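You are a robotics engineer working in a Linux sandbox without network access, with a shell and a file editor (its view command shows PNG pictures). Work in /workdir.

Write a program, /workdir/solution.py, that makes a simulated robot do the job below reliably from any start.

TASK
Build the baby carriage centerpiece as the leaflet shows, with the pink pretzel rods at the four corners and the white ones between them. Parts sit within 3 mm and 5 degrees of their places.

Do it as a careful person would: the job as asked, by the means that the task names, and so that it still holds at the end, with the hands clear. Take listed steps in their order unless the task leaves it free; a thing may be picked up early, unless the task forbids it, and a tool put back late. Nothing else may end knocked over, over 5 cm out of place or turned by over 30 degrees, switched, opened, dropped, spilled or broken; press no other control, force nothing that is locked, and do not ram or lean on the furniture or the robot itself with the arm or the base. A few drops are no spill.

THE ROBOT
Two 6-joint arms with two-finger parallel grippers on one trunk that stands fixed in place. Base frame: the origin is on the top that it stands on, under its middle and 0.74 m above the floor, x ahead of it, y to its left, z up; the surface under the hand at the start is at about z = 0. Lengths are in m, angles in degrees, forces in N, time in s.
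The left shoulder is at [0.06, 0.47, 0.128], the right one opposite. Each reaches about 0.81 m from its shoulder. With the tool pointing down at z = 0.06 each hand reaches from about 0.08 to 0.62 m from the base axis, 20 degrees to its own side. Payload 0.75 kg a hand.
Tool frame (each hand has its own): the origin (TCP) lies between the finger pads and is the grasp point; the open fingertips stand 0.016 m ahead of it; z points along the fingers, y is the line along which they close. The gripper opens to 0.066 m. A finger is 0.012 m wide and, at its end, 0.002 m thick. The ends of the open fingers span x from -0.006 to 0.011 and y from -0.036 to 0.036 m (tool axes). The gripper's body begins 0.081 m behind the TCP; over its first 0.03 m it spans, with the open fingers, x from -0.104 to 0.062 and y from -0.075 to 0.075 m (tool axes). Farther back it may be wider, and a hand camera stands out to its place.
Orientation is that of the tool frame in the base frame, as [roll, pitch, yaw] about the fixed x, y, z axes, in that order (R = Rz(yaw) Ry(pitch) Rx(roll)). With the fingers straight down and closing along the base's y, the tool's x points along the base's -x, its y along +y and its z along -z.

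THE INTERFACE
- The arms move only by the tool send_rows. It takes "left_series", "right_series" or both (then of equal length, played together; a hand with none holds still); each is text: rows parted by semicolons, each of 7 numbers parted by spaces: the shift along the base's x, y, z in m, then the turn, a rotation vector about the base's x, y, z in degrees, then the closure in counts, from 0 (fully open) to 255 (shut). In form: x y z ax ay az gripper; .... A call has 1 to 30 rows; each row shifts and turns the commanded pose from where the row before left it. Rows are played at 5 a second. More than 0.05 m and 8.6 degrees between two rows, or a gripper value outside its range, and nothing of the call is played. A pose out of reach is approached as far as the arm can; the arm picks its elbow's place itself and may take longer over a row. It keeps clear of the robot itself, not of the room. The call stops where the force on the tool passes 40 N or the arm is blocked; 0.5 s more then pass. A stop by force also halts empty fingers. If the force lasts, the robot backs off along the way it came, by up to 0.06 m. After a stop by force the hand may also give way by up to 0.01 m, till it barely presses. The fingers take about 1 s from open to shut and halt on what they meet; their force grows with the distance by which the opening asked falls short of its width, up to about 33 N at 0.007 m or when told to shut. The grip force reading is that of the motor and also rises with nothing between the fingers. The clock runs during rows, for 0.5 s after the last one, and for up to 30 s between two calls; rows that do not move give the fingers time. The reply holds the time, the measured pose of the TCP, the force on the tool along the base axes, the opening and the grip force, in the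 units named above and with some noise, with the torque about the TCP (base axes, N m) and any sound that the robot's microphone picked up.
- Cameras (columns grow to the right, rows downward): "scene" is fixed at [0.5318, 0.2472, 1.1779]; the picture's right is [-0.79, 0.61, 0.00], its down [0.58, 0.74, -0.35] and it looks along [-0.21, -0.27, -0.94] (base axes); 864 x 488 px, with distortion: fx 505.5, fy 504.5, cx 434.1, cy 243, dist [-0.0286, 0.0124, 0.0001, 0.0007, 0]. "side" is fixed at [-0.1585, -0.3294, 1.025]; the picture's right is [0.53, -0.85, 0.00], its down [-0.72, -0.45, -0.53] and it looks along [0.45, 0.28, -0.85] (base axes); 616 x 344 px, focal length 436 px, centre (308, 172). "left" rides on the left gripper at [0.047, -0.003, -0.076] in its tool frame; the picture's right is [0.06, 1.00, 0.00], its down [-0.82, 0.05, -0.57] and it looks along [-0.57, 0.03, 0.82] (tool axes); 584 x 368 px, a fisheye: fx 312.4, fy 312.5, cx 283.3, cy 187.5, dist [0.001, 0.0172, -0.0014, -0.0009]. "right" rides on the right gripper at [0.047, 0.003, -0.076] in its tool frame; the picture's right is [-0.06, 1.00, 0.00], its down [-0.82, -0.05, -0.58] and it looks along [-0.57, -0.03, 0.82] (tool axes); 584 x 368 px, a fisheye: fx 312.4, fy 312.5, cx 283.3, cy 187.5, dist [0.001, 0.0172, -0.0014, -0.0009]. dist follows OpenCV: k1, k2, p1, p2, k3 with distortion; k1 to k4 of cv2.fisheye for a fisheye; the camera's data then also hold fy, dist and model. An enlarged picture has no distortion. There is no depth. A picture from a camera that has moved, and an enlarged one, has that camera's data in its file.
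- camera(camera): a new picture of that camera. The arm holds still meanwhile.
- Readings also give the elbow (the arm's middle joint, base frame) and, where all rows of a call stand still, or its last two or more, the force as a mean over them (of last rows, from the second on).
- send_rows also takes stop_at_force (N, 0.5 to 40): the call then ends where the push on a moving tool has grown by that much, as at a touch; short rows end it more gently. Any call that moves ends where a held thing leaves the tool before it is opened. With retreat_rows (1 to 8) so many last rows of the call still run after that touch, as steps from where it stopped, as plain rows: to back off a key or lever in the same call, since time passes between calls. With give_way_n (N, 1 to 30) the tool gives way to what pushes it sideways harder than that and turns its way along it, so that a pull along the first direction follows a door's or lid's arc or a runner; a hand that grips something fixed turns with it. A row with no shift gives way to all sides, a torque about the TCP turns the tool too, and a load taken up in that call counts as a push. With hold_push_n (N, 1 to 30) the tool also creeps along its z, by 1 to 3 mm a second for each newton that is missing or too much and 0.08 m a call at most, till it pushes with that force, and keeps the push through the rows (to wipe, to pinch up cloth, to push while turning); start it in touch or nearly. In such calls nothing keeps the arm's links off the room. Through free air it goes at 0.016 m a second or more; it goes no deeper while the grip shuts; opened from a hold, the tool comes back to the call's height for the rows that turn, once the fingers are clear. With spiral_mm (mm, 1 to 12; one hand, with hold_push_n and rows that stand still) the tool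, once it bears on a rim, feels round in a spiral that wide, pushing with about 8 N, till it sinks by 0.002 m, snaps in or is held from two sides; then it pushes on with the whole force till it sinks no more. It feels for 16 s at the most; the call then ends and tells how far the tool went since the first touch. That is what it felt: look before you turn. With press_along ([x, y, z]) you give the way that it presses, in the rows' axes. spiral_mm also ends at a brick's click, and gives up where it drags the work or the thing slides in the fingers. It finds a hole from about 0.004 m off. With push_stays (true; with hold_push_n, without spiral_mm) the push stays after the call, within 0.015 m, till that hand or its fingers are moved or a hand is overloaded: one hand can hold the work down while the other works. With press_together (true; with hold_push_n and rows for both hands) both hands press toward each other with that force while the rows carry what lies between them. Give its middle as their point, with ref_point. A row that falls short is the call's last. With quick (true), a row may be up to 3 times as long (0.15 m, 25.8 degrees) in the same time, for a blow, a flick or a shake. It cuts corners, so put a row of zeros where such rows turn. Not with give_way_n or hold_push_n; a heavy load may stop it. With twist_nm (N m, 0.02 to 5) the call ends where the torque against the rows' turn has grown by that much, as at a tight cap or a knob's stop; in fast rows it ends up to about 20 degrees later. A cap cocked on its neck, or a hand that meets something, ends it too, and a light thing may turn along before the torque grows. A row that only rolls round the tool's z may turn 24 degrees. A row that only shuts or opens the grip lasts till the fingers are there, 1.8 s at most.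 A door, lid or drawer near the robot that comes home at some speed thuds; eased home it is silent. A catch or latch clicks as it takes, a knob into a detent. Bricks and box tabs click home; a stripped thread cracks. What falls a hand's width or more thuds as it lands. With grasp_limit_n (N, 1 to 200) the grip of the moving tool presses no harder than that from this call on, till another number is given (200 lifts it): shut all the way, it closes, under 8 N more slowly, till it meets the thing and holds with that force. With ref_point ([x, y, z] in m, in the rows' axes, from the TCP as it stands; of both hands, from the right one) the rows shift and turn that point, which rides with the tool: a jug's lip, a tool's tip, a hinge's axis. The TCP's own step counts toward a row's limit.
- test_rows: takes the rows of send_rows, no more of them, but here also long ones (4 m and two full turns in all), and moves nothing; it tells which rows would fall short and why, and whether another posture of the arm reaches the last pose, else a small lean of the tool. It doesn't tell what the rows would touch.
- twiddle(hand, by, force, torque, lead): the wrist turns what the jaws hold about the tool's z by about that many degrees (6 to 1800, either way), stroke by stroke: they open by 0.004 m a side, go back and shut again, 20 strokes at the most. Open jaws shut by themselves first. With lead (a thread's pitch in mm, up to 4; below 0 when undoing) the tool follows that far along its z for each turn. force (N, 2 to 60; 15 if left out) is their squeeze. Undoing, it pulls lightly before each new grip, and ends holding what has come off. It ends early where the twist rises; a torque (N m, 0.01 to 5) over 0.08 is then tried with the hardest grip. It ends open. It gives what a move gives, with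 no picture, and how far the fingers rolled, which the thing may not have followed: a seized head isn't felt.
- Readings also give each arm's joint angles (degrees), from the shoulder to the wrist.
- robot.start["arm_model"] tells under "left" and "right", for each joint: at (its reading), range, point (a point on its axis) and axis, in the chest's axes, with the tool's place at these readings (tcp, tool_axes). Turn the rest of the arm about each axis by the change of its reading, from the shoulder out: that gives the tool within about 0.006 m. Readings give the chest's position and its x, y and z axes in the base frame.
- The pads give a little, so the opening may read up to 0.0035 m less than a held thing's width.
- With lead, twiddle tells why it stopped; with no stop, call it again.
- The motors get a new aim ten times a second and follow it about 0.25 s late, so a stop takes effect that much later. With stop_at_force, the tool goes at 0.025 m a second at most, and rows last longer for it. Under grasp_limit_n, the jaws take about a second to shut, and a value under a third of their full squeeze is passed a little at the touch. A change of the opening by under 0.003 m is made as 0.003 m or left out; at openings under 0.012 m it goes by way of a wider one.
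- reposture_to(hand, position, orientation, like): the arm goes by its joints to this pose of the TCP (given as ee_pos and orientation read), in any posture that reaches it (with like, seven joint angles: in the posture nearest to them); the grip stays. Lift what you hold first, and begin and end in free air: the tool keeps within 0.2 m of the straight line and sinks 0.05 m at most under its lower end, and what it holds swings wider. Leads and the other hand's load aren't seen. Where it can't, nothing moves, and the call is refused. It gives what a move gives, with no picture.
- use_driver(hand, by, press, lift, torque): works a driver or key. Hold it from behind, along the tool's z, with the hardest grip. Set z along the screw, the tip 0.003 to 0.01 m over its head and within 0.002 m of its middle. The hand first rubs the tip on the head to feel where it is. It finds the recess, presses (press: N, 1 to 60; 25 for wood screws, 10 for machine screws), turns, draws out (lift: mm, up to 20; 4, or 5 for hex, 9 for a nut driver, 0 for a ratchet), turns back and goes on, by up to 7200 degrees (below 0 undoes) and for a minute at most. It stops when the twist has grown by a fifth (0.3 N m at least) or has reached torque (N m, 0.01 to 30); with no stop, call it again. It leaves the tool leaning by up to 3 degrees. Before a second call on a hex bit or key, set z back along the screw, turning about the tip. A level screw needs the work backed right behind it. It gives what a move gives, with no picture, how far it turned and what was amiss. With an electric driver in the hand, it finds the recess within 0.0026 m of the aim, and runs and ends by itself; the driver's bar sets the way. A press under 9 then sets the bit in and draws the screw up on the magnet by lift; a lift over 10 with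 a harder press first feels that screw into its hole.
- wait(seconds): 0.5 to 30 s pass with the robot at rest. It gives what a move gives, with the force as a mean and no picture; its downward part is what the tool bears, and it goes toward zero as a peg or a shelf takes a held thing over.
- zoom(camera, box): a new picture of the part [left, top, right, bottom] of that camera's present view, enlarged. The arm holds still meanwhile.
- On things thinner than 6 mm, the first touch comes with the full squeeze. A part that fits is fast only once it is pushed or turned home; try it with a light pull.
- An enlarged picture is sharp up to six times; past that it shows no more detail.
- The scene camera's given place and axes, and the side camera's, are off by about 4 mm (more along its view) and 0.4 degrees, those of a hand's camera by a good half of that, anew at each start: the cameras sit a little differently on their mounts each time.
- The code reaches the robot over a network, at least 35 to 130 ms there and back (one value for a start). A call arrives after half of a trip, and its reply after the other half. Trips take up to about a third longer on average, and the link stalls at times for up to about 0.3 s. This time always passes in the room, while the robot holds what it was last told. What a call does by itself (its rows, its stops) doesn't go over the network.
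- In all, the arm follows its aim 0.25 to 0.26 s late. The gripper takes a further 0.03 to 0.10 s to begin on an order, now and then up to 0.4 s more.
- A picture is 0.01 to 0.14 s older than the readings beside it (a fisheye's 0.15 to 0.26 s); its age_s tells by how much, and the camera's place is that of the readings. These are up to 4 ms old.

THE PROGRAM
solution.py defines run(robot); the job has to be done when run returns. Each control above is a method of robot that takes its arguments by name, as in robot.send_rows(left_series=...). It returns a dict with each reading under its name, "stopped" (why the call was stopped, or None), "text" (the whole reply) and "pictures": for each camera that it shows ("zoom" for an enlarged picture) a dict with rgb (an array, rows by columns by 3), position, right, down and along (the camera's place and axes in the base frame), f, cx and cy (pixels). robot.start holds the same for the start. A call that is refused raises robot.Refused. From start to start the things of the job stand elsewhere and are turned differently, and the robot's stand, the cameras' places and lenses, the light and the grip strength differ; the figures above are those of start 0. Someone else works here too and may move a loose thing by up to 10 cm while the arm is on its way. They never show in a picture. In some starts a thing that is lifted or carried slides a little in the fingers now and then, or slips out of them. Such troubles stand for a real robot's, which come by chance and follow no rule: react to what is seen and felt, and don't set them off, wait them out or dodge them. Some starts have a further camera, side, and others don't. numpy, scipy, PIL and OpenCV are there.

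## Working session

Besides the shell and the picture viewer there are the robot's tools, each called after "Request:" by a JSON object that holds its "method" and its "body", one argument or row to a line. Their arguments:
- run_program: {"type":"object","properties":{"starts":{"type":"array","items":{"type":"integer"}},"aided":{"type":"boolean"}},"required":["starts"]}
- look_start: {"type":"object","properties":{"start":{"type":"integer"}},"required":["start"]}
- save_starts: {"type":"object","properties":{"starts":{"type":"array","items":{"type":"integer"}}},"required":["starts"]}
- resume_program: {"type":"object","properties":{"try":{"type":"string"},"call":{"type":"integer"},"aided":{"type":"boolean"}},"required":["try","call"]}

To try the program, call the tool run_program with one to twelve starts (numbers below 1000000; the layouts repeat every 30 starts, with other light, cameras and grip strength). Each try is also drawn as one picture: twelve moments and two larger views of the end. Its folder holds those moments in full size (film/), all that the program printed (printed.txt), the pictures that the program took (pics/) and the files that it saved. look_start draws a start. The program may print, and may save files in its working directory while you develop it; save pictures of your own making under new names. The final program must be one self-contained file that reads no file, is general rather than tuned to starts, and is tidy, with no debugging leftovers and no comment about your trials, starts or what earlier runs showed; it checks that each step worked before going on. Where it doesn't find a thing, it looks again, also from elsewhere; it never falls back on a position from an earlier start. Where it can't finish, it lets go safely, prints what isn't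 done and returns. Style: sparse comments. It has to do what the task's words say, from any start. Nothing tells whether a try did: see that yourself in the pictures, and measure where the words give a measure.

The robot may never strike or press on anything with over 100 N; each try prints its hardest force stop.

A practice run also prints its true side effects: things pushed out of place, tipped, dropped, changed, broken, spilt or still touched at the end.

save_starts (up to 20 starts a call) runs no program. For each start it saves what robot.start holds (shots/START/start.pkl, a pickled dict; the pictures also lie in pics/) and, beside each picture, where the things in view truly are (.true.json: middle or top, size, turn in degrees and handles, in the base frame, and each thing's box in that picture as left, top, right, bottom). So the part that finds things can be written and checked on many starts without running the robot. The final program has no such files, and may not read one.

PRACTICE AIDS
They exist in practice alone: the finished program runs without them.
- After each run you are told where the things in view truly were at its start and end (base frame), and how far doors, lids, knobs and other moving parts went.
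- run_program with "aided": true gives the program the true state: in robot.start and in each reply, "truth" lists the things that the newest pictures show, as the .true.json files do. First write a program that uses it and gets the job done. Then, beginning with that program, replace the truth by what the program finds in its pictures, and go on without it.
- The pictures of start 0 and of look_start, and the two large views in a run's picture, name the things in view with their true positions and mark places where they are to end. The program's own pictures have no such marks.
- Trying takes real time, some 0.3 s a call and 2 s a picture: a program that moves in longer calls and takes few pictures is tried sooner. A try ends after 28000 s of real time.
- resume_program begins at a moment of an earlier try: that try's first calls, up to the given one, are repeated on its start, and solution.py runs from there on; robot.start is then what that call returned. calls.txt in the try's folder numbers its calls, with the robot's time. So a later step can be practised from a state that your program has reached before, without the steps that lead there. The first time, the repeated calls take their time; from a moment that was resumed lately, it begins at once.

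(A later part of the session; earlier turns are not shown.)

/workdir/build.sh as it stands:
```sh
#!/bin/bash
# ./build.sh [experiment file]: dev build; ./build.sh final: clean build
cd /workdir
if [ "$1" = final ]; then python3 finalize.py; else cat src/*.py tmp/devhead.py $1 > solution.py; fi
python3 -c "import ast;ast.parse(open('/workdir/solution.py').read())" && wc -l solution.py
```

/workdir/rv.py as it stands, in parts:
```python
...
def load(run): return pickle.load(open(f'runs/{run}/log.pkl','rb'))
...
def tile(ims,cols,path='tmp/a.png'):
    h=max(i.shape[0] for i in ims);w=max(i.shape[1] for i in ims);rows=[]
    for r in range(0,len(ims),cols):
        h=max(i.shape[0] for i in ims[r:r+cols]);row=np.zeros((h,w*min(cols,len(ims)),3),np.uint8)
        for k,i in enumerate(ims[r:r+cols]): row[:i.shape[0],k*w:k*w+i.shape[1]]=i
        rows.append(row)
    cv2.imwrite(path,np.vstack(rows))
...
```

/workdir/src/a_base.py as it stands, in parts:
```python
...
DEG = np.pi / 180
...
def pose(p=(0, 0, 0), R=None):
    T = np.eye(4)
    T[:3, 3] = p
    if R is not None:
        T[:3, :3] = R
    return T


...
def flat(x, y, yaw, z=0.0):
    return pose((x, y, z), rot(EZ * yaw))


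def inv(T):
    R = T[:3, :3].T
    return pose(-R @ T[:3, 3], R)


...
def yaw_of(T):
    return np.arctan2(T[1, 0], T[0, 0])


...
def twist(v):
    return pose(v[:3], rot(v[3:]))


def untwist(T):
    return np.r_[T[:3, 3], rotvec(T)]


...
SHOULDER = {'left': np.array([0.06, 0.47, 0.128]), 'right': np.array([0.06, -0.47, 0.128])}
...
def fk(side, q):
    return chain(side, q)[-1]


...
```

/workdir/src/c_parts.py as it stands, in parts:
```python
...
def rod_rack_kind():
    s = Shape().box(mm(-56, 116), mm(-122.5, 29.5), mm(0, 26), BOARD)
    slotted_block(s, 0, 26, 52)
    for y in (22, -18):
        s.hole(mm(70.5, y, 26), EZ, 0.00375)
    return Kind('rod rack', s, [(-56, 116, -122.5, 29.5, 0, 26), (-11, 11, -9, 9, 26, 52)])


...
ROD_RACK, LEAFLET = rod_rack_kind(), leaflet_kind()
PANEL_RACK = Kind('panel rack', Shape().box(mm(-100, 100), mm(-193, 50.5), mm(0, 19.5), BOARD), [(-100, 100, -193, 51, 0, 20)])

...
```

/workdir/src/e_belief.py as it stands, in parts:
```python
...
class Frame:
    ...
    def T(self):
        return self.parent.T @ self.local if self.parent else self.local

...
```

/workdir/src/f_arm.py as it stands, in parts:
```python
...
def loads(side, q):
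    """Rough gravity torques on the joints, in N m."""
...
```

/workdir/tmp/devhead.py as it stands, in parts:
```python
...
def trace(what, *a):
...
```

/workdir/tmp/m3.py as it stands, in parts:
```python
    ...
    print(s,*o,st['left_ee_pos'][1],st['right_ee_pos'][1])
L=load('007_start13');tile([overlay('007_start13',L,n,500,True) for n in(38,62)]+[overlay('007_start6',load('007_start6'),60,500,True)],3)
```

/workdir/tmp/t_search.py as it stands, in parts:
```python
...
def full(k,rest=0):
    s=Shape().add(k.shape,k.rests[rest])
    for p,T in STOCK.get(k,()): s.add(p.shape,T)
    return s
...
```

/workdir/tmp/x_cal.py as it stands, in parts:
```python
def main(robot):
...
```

View /workdir/tmp/a.png

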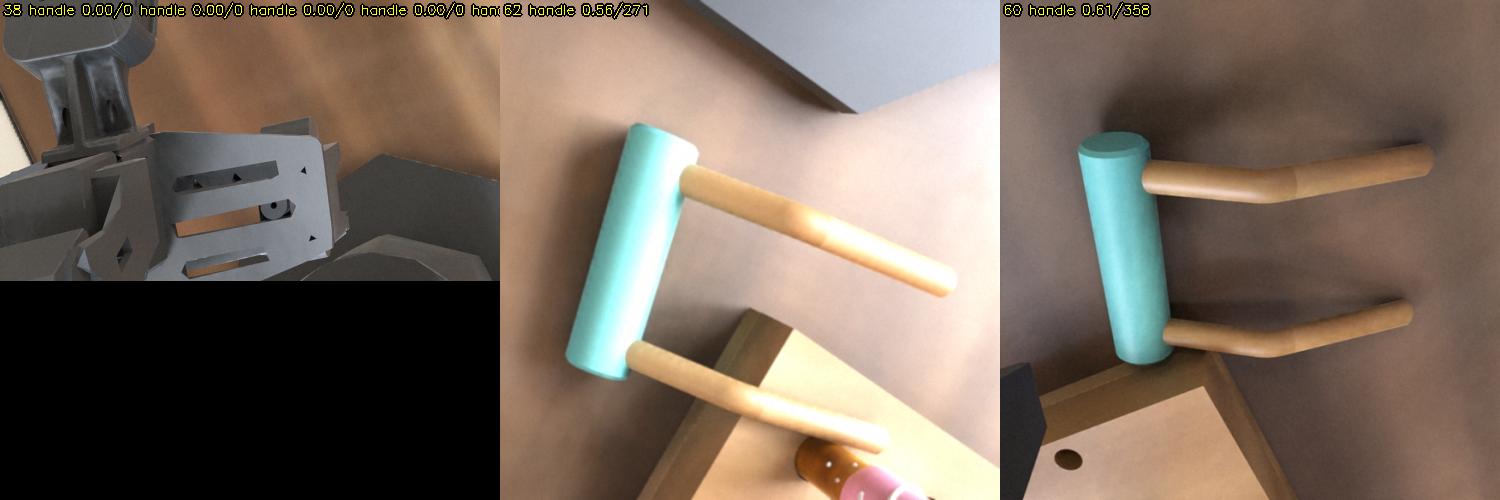

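```bash
cd /workdir
cat > tmp/kin.py <<'EOF'
from rv import *
from scipy.optimize import least_squares
def data(run,side,upto):
    L=load(run);D=[]
    for e in L:
        if e[0]=='fit' and e[2]['cam']==side and e[1]<upto and e[2]['support']>.5 and e[2]['count']>100 and e[2]['kind'] in('chassis','deck','rod rack','panel rack'):
            f=e[2];D.append((e[1],f['kind'],f['arms'][side][0],inv(f['camT'])@f['T'],f['info'],f['T'],f['arms'][side][3]))
    return D
def solve(D,side,flex,geo=False,sq=0.15):
    kinds=sorted({d[1] for d in D});T0={k:[d[5] for d in D if d[1]==k][0] for k in kinds};T0={k:flat(T[0,3],T[1,3],yaw_of(T)) for k,T in T0.items()}
    grp=np.cumsum([0]+[np.abs(a[2]-b[2]).max()>.01 for a,b in zip(D,D[1:])]);G=grp.max()+1;M=D[0][6]
    W=[np.linalg.cholesky(d[4]+1e-3*np.eye(6)).T for d in D];ld=[loads(side,d[2]) for d in D];nk=3*len(kinds)
    def f(x):
        dq,c,m,base,ob,loc=x[:6],x[6:12],x[12:18],x[18:24],x[24:24+nk].reshape(-1,3),x[24+nk:].reshape(-1,6);r=[]
        B=pose(SHOULDER[side])@twist(base)@pose(-SHOULDER[side])
        for d,w,g,l in zip(D,W,grp,ld):
            C=B@fk(side,d[2]+dq+c*l+loc[g])@M@twist(m);o=ob[kinds.index(d[1])];T=T0[d[1]]@flat(*o)
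            r.append(w@untwist(inv(d[3])@inv(C)@T))
        return np.r_[np.concatenate(r),dq/(3*DEG),c/(DEG*(2 if flex else 1e-4)),m/np.r_[[.002]*3,[.3*DEG]*3],base/(np.r_[[.004]*3,[.7*DEG]*3]*(1 if geo else 1e-4)),(ob/(.005,.005,.01)).ravel(),loc.ravel()/(sq*DEG)]
    x=np.zeros(24+nk+6*G)
    for it in range(4):
        r=f(x);J=np.stack([(f(x+1e-7*e)-r)/1e-7 for e in np.eye(len(x))],1);x=x-np.linalg.lstsq(J,r,rcond=None)[0]
    loc=x[24+nk:].reshape(-1,6)/DEG
    print(f' flex{flex} geo{geo} G={G} dq',x[:6]/DEG,'c',x[6:12]/DEG,'res',loc.std(0),'chi',round((f(x)[:6*len(D)]**2).mean(),2),'base',x[18:21]*1000,x[21:24]/DEG)
for run,side,up in(('007_start1','right',999),('007_start13','right',999),('007_start1','left',190),('007_start13','left',160),('007_start6','right',120)):
    D=data(run,side,up);print(run,side,len(D))
    solve(D,side,0);solve(D,side,1);solve(D,side,1,True)
EOF
time ./py tmp/kin.py
```

```text
007_start1 right 55
 flex0 geoFalse G=21 dq [ 0.28  0.42 -0.48  0.64 -1.73  0.52] c [ 0. -0.  0.  0.  0.  0.] res [0.13 0.1  0.15 0.12 0.13 0.15] chi 1.57 base [-0. -0.  0.] [0. 0. 0.]
 flex1 geoFalse G=21 dq [ 0.28  0.45 -0.65  0.65 -1.67  0.53] c [ 0.   -0.01  0.05  0.44  0.23  0.  ] res [0.12 0.1  0.15 0.1  0.13 0.15] chi 1.57 base [-0. -0.  0.] [0. 0. 0.]
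 flex1 geoTrue G=21 dq [ 0.23  0.45 -0.49  0.49 -1.7   0.55] c [ 0.   -0.01 -0.02  0.29  0.13  0.  ] res [0.12 0.1  0.14 0.09 0.11 0.16] chi 1.56 base [-6.45 -4.6   0.35] [0.11 0.19 0.01]
007_start13 right 51
 flex0 geoFalse G=21 dq [-1.09  0.45 -0.21  1.31  1.47 -3.42] c [ 0. -0.  0.  0. -0. -0.] res [0.15 0.09 0.12 0.11 0.1  0.11] chi 1.24 base [0. 0. 0.] [ 0.  0. -0.]
 flex1 geoFalse G=21 dq [-1.1   0.52 -0.54  1.31  1.47 -3.43] c [ 0.   -0.02  0.11  0.16 -0.04  0.  ] res [0.15 0.09 0.12 0.11 0.1  0.11] chi 1.23 base [0. 0. 0.] [ 0.  0. -0.]
 flex1 geoTrue G=21 dq [-1.07  0.65 -2.38  1.05  1.26 -3.37] c [-0.    0.01  0.75  0.62 -0.12  0.  ] res [0.12 0.11 0.1  0.09 0.11 0.1 ] chi 1.18 base [-0.81  3.03  2.6 ] [ 0.39  0.05 -0.06]
007_start1 left 15
 flex0 geoFalse G=8 dq [ 0.48 -1.28  0.75 -1.06 -1.47 -1.03] c [ 0. -0.  0.  0. -0. -0.] res [0.23 0.3  0.21 0.33 0.1  0.21] chi 2.74 base [-0.  0. -0.] [0. 0. 0.]
 flex1 geoFalse G=8 dq [ 0.42 -0.37 -5.96 -1.18 -1.69 -1.13] c [-0.   -0.16  2.35  1.75 -0.77  0.  ] res [0.24 0.1  0.13 0.17 0.09 0.23] chi 2.35 base [-0.  0.  0.] [0. 0. 0.]
 flex1 geoTrue G=8 dq [ 0.26 -0.69 -6.2  -1.19 -1.56 -1.16] c [-0.   -0.2   2.24  0.23 -0.82 -0.  ] res [0.21 0.13 0.13 0.17 0.08 0.23] chi 2.3 base [-0.39  4.57  0.43] [0.57 0.82 0.01]
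007_start13 left 1
 flex0 geoFalse G=1 dq [-0.09  2.09 -0.99 -0.17  0.57  0.31] c [-0.  0. -0.  0.  0. -0.] res [0. 0. 0. 0. 0. 0.] chi 0.0 base [ 0. -0.  0.] [ 0.  0. -0.]
 flex1 geoFalse G=1 dq [-0.09  1.46 -0.18 -0.16  0.54  0.3 ] c [-0.    0.73 -0.27  0.02  0.07 -0.  ] res [0. 0. 0. 0. 0. 0.] chi 0.0 base [ 0. -0.  0.] [ 0.  0. -0.]
 flex1 geoTrue G=1 dq [-0.09  1.36 -0.16 -0.14  0.53  0.28] c [ 0.    0.68 -0.25  0.01  0.07 -0.  ] res [0. 0. 0. 0. 0. 0.] chi 0.0 base [ 0.36 -0.28  0.24] [ 0.04  0.06 -0.  ]
007_start6 right 35
 flex0 geoFalse G=15 dq [ 1.68  0.23 -0.25 -3.82 -1.27 -2.62] c [ 0.  0. -0.  0. -0. -0.] res [0.19 0.11 0.15 0.24 0.13 0.1 ] chi 1.43 base [-0.  0.  0.] [0. 0. 0.]
 flex1 geoFalse G=15 dq [ 1.7   0.02  0.89 -3.87 -1.18 -2.57] c [ 0.    0.03 -0.38  1.46  0.36  0.  ] res [0.19 0.08 0.16 0.18 0.13 0.09] chi 1.38 base [-0.  0.  0.] [0. 0. 0.]
 flex1 geoTrue G=15 dq [ 1.17 -0.09 -0.59 -4.1  -1.37 -2.56] c [-0.    0.04  0.14  1.11  0.07  0.  ] res [0.17 0.09 0.11 0.17 0.12 0.09] chi 1.31 base [-8.83  6.37  1.4 ] [0.21 0.34 0.06]
real	0m34.183s
user	0m38.022s
sys	0m0.044s
```

```bash
cd /workdir && cat > tmp/fr.py <<'EOF'
from rv import *
ps=[]
for j in range(6):
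  S=[]
  for s in(1,6,13):
    L=load(f'007_start{s}');stop={}
    for side in('right','left'):
        n0=min([e[1] for e in L if e[0]=='call' and e[4].get('stopped') and side in e[4]['stopped']]+[9999])
        if side=='left': continue
        A=[e for e in L if e[0]=='arm' and e[2]==side and e[1]<n0 and e[5] is not None]
        for e in A:
            d=e[4][j]-e[3][j]
            if .15*DEG<abs(d)<4*DEG: S.append((s,np.sign(d),loads(side,e[4])[j],(e[4][j]-e[5][j])/DEG))
  S=np.array(S);im=np.full((330,560,3),255,np.uint8);lo,hi=S[:,3].min()-.1,S[:,3].max()+.1;xl,xh=S[:,2].min()-.05,S[:,2].max()+.05
  for s,d,l,e in S: cv2.circle(im,(int(20+520*(l-xl)/(xh-xl)),int(320-300*(e-lo)/(hi-lo))),3,{1:(255,0,0),6:(0,160,0),13:(0,0,255)}[s],-1 if d>0 else 1)
  cv2.putText(im,f'j{j+1} err {lo:.2f}..{hi:.2f} load {xl:.2f}..{xh:.2f}',(5,14),0,.5,(0,0,0));cv2.rectangle(im,(0,0),(559,329),(0,0,0));ps.append(im)
  for s in(1,6,13):
    R=S[S[:,0]==s];A=np.c_[np.ones(len(R)),R[:,2],-R[:,1],-R[:,1]*np.abs(R[:,2])];c=np.linalg.lstsq(A+0,R[:,3],rcond=1e-3)[0];print(j+1,s,len(R),c,round((A@c-R[:,3]).std(),3))
tile(ps,3)
EOF
rm -f tmp/a.png; ./py tmp/fr.py
```

```text
1 1 46 [-0.03  0.    0.22  0.  ] 0.33
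1 6 10 [0.1 0.  0.6 0. ] 0.309
1 13 42 [-0.08  0.    0.09  0.  ] 0.27
2 1 53 [-0.24  0.24  0.13  0.14] 1.833
2 6 12 [-0.33  0.36 -0.18  0.25] 0.549
2 13 47 [0.27 0.21 0.63 0.09] 0.382
3 1 51 [-1.25  0.43  1.27 -0.21] 1.433
3 6 11 [-3.78  1.33 -0.56  0.41] 0.557
3 13 47 [-1.85  0.63  0.98 -0.15] 0.357
4 1 45 [0.08 0.35 0.06 0.7 ] 0.253
4 6 10 [-0.    1.15  0.2  -0.27] 0.301
4 13 48 [-0.02 -0.09  0.24 -0.33] 0.284
5 1 53 [ 1.04  2.58 -0.11  0.89] 5.199
5 6 13 [-0.36 -1.75  0.11  0.72] 0.619
5 13 52 [ 0.14 -0.08  0.14  0.14] 0.315
6 1 45 [-0.13  0.    0.11  0.  ] 0.352
6 6 10 [-0.08  0.    0.12  0.  ] 0.437
6 13 45 [-0.13  0.    0.21  0.  ] 0.33
```

View /workdir/tmp/a.png

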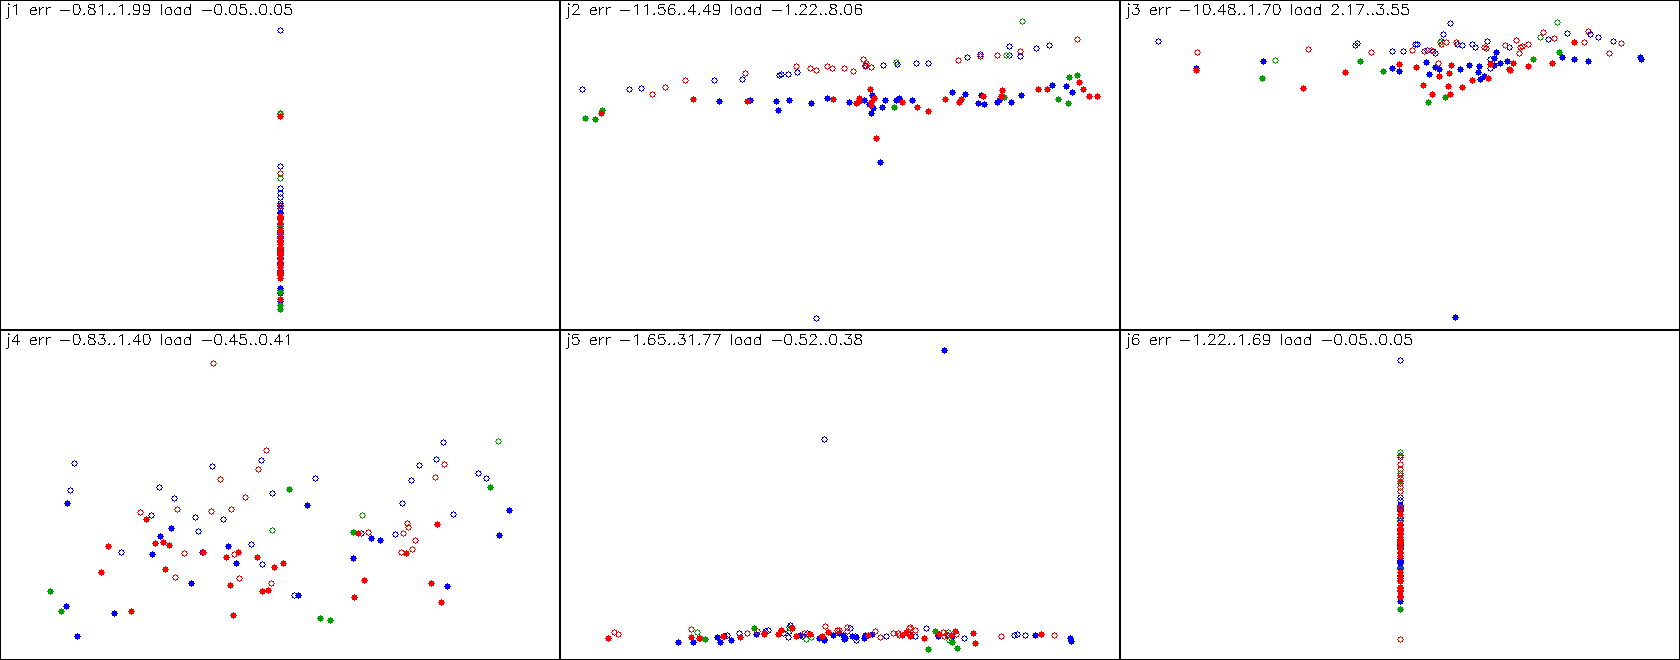

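```bash
cd /workdir && cat > tmp/fr2.py <<'EOF'
from rv import *
for s in(1,13):
    L=load(f'007_start{s}');C={e[1]:e for e in L if e[0]=='call'};k=0
    for e in L:
        if e[0]=='arm' and e[2]=='right' and e[5] is not None:
            err=(e[4]-e[5])/DEG;t=C[e[1]][4]['text'].split('clock')[0];n=len(C[e[1]][3].get('right_series','').split(';'))
            if (np.abs(err)>np.array([.7,4.5,2.5,1,1,1])).any() or (t.strip() and k<3): k+=1;print(s,e[1],n,e[4]/DEG,err,repr(t[:170]))
L=load('007_start13');C={e[1]:e for e in L if e[0]=='call'}
for e in [e for e in L if e[0]=='arm' and e[2]=='right' and e[5] is not None][10:28]: print(e[1],len(C[e[1]][3].get('right_series','').split(';')),(e[4]-e[3])/DEG,(e[4]-e[5])/DEG)
EOF
./py tmp/fr2.py
```

```text
1 4 18 [-13.92 -54.6  118.    -0.4  104.84   0.83] [ 1.15  0.41  0.   -0.42 -0.16  0.93] ''
1 35 28 [ 55.96 -12.35 109.58 -20.94  96.45 116.  ] [-0.78  1.79 -0.27  0.58 -0.08 -0.55] ''
1 40 19 [ 43.65   0.14 105.51  26.59  49.75 167.41] [-0.08  0.06  1.21  0.37 -0.21 -1.21] ''
1 45 30 [ 67.08  -0.19 110.41  -8.19  65.72  13.4 ] [-25.76  -3.13 -10.38  40.   -13.8  177.95] ''
1 46 30 [  88.19    2.39  118.98  -41.35   76.53 -135.04] [-4.65 -0.54 -1.81  6.84 -2.99 29.5 ] ''
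1 52 30 [ 62.49  -8.44 110.02 -28.75 100.87 -77.55] [  59.03   -8.21    9.09  -34.37   22.73 -184.44] ''
1 53 30 [ 23.51 -11.69 100.36  -5.93  99.96  44.53] [ 20.04 -11.46  -0.57 -11.55  21.82 -62.36] ''
1 59 30 [ 34.3  -15.62 102.77 -13.26  92.2    0.81] [-19.87  10.56 -12.1   10.37  -1.9   66.21] ''
1 85 30 [ 56.34   5.65  92.24 -10.05  82.31 -94.45] [ -1.68   7.44 -12.6    5.36   5.81  40.57] ''
1 91 30 [ 28.28 -28.12 116.69  -0.64  80.9   -6.6 ] [  37.28   18.31  -24.78  -21.07   31.67 -153.16] ''
1 92 30 [  2.04 -40.69 134.08  14.58  59.11  99.42] [ 11.04   5.75  -7.4   -5.85   9.89 -47.14] ''
1 108 30 [-10.26 -12.94 125.29  53.68  53.28 129.34] [  3.45   4.42  -3.93  -1.14   2.31 -10.88] ''
1 114 30 [-22.14 -17.5  115.78  31.88  95.94 -11.77] [ 2.11 -0.35  2.93  3.89 -9.95 30.61] ''
1 131 30 [  9.3   17.76  75.64  10.94 100.85 117.01] [ 19.75   0.01   1.56  -7.79   1.07 -26.19] ''
1 147 30 [-11.13 -52.39 117.06  -1.1  105.28   4.16] [ 3.96  2.66 -0.96 -0.42 -1.67  4.71] ''
1 148 2 [-13.2  -54.3  117.99  -1.05 106.82   1.04] [ 1.89  0.75 -0.02 -0.38 -0.13  1.59] ''
13 35 13 [ 58.59 -50.53 115.74   0.11 105.09  -1.18] [-1.3  -0.51  0.72  0.04  0.11 -1.12] ''
13 39 30 [ 12.52  25.82  53.16  17.99 110.24  73.93] [  7.7  -11.82  10.55  -3.3   -0.69 -12.88] ''
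13 75 30 [30.19  7.57 92.61 12.21 69.16 94.03] [ 17.62  13.71 -12.94   3.75  15.62 -67.89] ''
13 81 30 [ 65.89  -2.93  94.57 -22.34 110.3   61.51] [-3.1   0.11  0.97  2.16 -3.17  4.99] ''
13 87 16 [ 62.9   -4.27 107.95  11.1   57.41 -29.13] [-0.08  1.94 -0.4  -0.51  1.03  0.04] ''
13 97 30 [ 5.69  6.73 94.66 10.47 96.6  61.7 ] [ 19.84   7.02 -15.28  -4.06  -2.17 -66.43] ''
13 102 2 [-14.87   3.04 108.9   12.86  99.36 127.52] [ 1.1  -1.83 -1.09  1.3   0.61 -0.64] ''
13 103 30 [ 17.5   -4.19 101.32  -2.71 105.7   -3.88] [-20.05   4.36   6.11   9.55   4.36  78.81] ''
13 109 30 [53.84 -3.48 86.89  5.37 84.4  89.92] [ -7.84  -3.76   3.4   -6.89   8.58 -80.  ] ''
13 151 30 [ 11.82 -26.1   95.87  -5.99 107.11  -4.88] [ 26.43  29.18 -22.32  -4.98   3.65  -8.33] ''
13 152 12 [-12.43 -54.1  118.07  -1.71 103.51   5.22] [ 2.19  1.18 -0.13 -0.7   0.05  1.77] ''
53 2 [ 0.79  0.64  1.14 -1.45 -1.64 -1.5 ] [-0.62  0.22 -0.07  0.51  0.28 -0.54]
54 2 [-0.59  2.49 -0.83 -1.32 -1.82  1.31] [-0.29  0.09  0.94  0.66 -0.1  -0.7 ]
55 27 [ -11.4     9.05    0.58  -19.39   -2.89 -170.94] [-0.04  0.38 -0.08  0.18 -0.04 -0.13]
58 2 [-0.79 -0.36  1.45 -1.63 -1.12  1.22] [ 0.15  2.6  -0.31 -0.11  0.23 -0.28]
59 2 [ 0.55  0.39 -1.13 -1.26 -1.05 -1.09] [-0.17  0.4   0.35  0.08  0.7   0.15]
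60 28 [-74.27 -41.83  50.05  27.33  15.13   7.17] [ 0.5   1.4  -0.26 -0.44 -0.46 -0.02]
63 2 [-0.77  1.45  1.52  1.62  1.51 -1.  ] [ 0.56  0.13 -0.43 -0.14 -0.31  0.53]
64 2 [ 0.47 -1.1  -0.98 -1.46 -0.84 -1.59] [ 0.16  1.65  0.37 -0.12  0.36  0.44]
65 16 [ 20.94  10.23 -32.9    8.73  16.09  89.95] [-0.42  0.11  0.84 -0.08 -0.25 -0.52]
68 2 [ 0.98  2.65 -1.78  1.51 -1.21 -1.07] [-0.31  0.24  0.8  -0.05  0.16 -0.18]
69 2 [ 0.97 -0.85  0.84 -1.2   1.22 -1.13] [-0.21  1.98 -0.16  0.22 -0.13  0.16]
70 20 [ 51.73  30.9  -24.12   1.1  -14.83 -39.25] [-0.5   0.42  0.51 -0.23  0.7  -0.13]
73 2 [ 0.97 -0.04  0.62 -1.54 -1.33 -1.39] [-0.3   2.97 -0.68 -0.29  0.81  0.  ]
74 2 [-0.58  0.36  1.68 -1.31  1.03 -1.19] [ 0.03  0.69 -0.75 -0.11  0.27  0.32]
75 30 [-26.84 -14.39  18.51  -4.11 -22.75 100.21] [ 17.62  13.71 -12.94   3.75  15.62 -67.89]
76 21 [-17.73 -11.63  12.72  -3.45 -15.58  67.18] [-0.11  2.08 -0.23  0.3   0.04 -0.71]
79 2 [ 1.   -2.46 -1.4   0.86  1.75  2.39] [-0.14  2.16  0.33 -0.11  0.13 -0.17]
80 2 [ 1.07  0.53 -1.42  1.06 -1.62 -0.8 ] [ 0.03  0.09  0.73 -0.57 -0.02  0.59]
```

```bash
cd /workdir && ls && wc -l src/*.py && cat build.sh tmp/devhead.py
```

```text
build.sh
calib.py
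dev.py
mont.py
pics
plt.py
py
runs
rv.py
shots
solution.py
src
start0
tmp
  142 src/a_base.py
  346 src/b_vision.py
  249 src/c_parts.py
   85 src/d_search.py
   94 src/e_belief.py
  108 src/f_arm.py
  118 src/g_plan.py
  196 src/h_world.py
 1338 total
#!/bin/bash
# ./build.sh [experiment file]: dev build; ./build.sh final: clean build
cd /workdir
if [ "$1" = final ]; then python3 finalize.py; else cat src/*.py tmp/devhead.py $1 > solution.py; fi
python3 -c "import ast;ast.parse(open('/workdir/solution.py').read())" && wc -l solution.py


# ================= development only
import pickle, time, os
LOG = []; OUT = open('trace.txt', 'w', buffering=1)
class Spy:
    def __init__(s, robot): s.robot, s.start, s.Refused, s.n, s.clock = robot, robot.start, robot.Refused, 0, 0
    def __getattr__(s, name):
        def call(**kw):
            s.n += 1
            r = getattr(s.robot, name)(**kw)
            s.clock = r.get('clock', s.clock)
            LOG.append(('call', s.n, name, kw, {k: v for k, v in r.items() if k != 'pictures'}))
            if r.get('stopped'): print(s.n, 'STOPPED', r['stopped'][:90], file=OUT)
            return r
        return call
SPY = [None]; WORLD = [None]
def trace(what, *a):
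    n = SPY[0].n
    if what in ('fit', 'locate'):
        view, thing, fit, shape, others, blur = a
        w = WORLD[0]
        LOG.append((what, n, dict(cam=view.name, camT=view.T.copy(), kind=getattr(thing, 'kind', thing).name, idx=w.things.index(thing) if what == 'fit' else -1,
            prior=thing.T.copy() if what == 'fit' else None, T=fit.T, support=fit.support, count=fit.count, blur=blur, info=getattr(fit, 'info', None), pull=getattr(fit, 'pull', None),
            things=[(t.kind.name, t.T.astype(np.float32)) for t in w.things],
            arms={k: (x.q.copy(), x.offset.copy(), x.width, x.camera.local.copy()) for k, x in w.arms.items()})))
    elif what == 'log':
        LOG.append((a[0], n, a[1:]))
    else:
        with np.printoptions(precision=2, suppress=True, linewidth=200):
            print(n, f'{SPY[0].clock:.0f}s', what, *[round(x, 2) if isinstance(x, float) else x for x in a], file=OUT)
_init = World.__init__
def _init2(self, robot):
    WORLD[0] = self; _init(self, robot)
World.__init__ = _init2
_read = Arm.read
def _read2(self, reply):
    before = self.q.copy(); _read(self, reply)
    LOG.append(('arm', SPY[0].n, self.side, before, self.q.copy(), None if self.aim is None else self.aim.copy(), self.held.kind.name if self.held else None))
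Arm.read = _read2
def run(robot):
    SPY[0] = Spy(robot); t0 = time.time()
    try: main(SPY[0])
    finally:
        pickle.dump(LOG, open('log.pkl', 'wb')); print(f'real {time.time()-t0:.0f}s cpu {time.process_time():.0f}s calls {SPY[0].n}')
```

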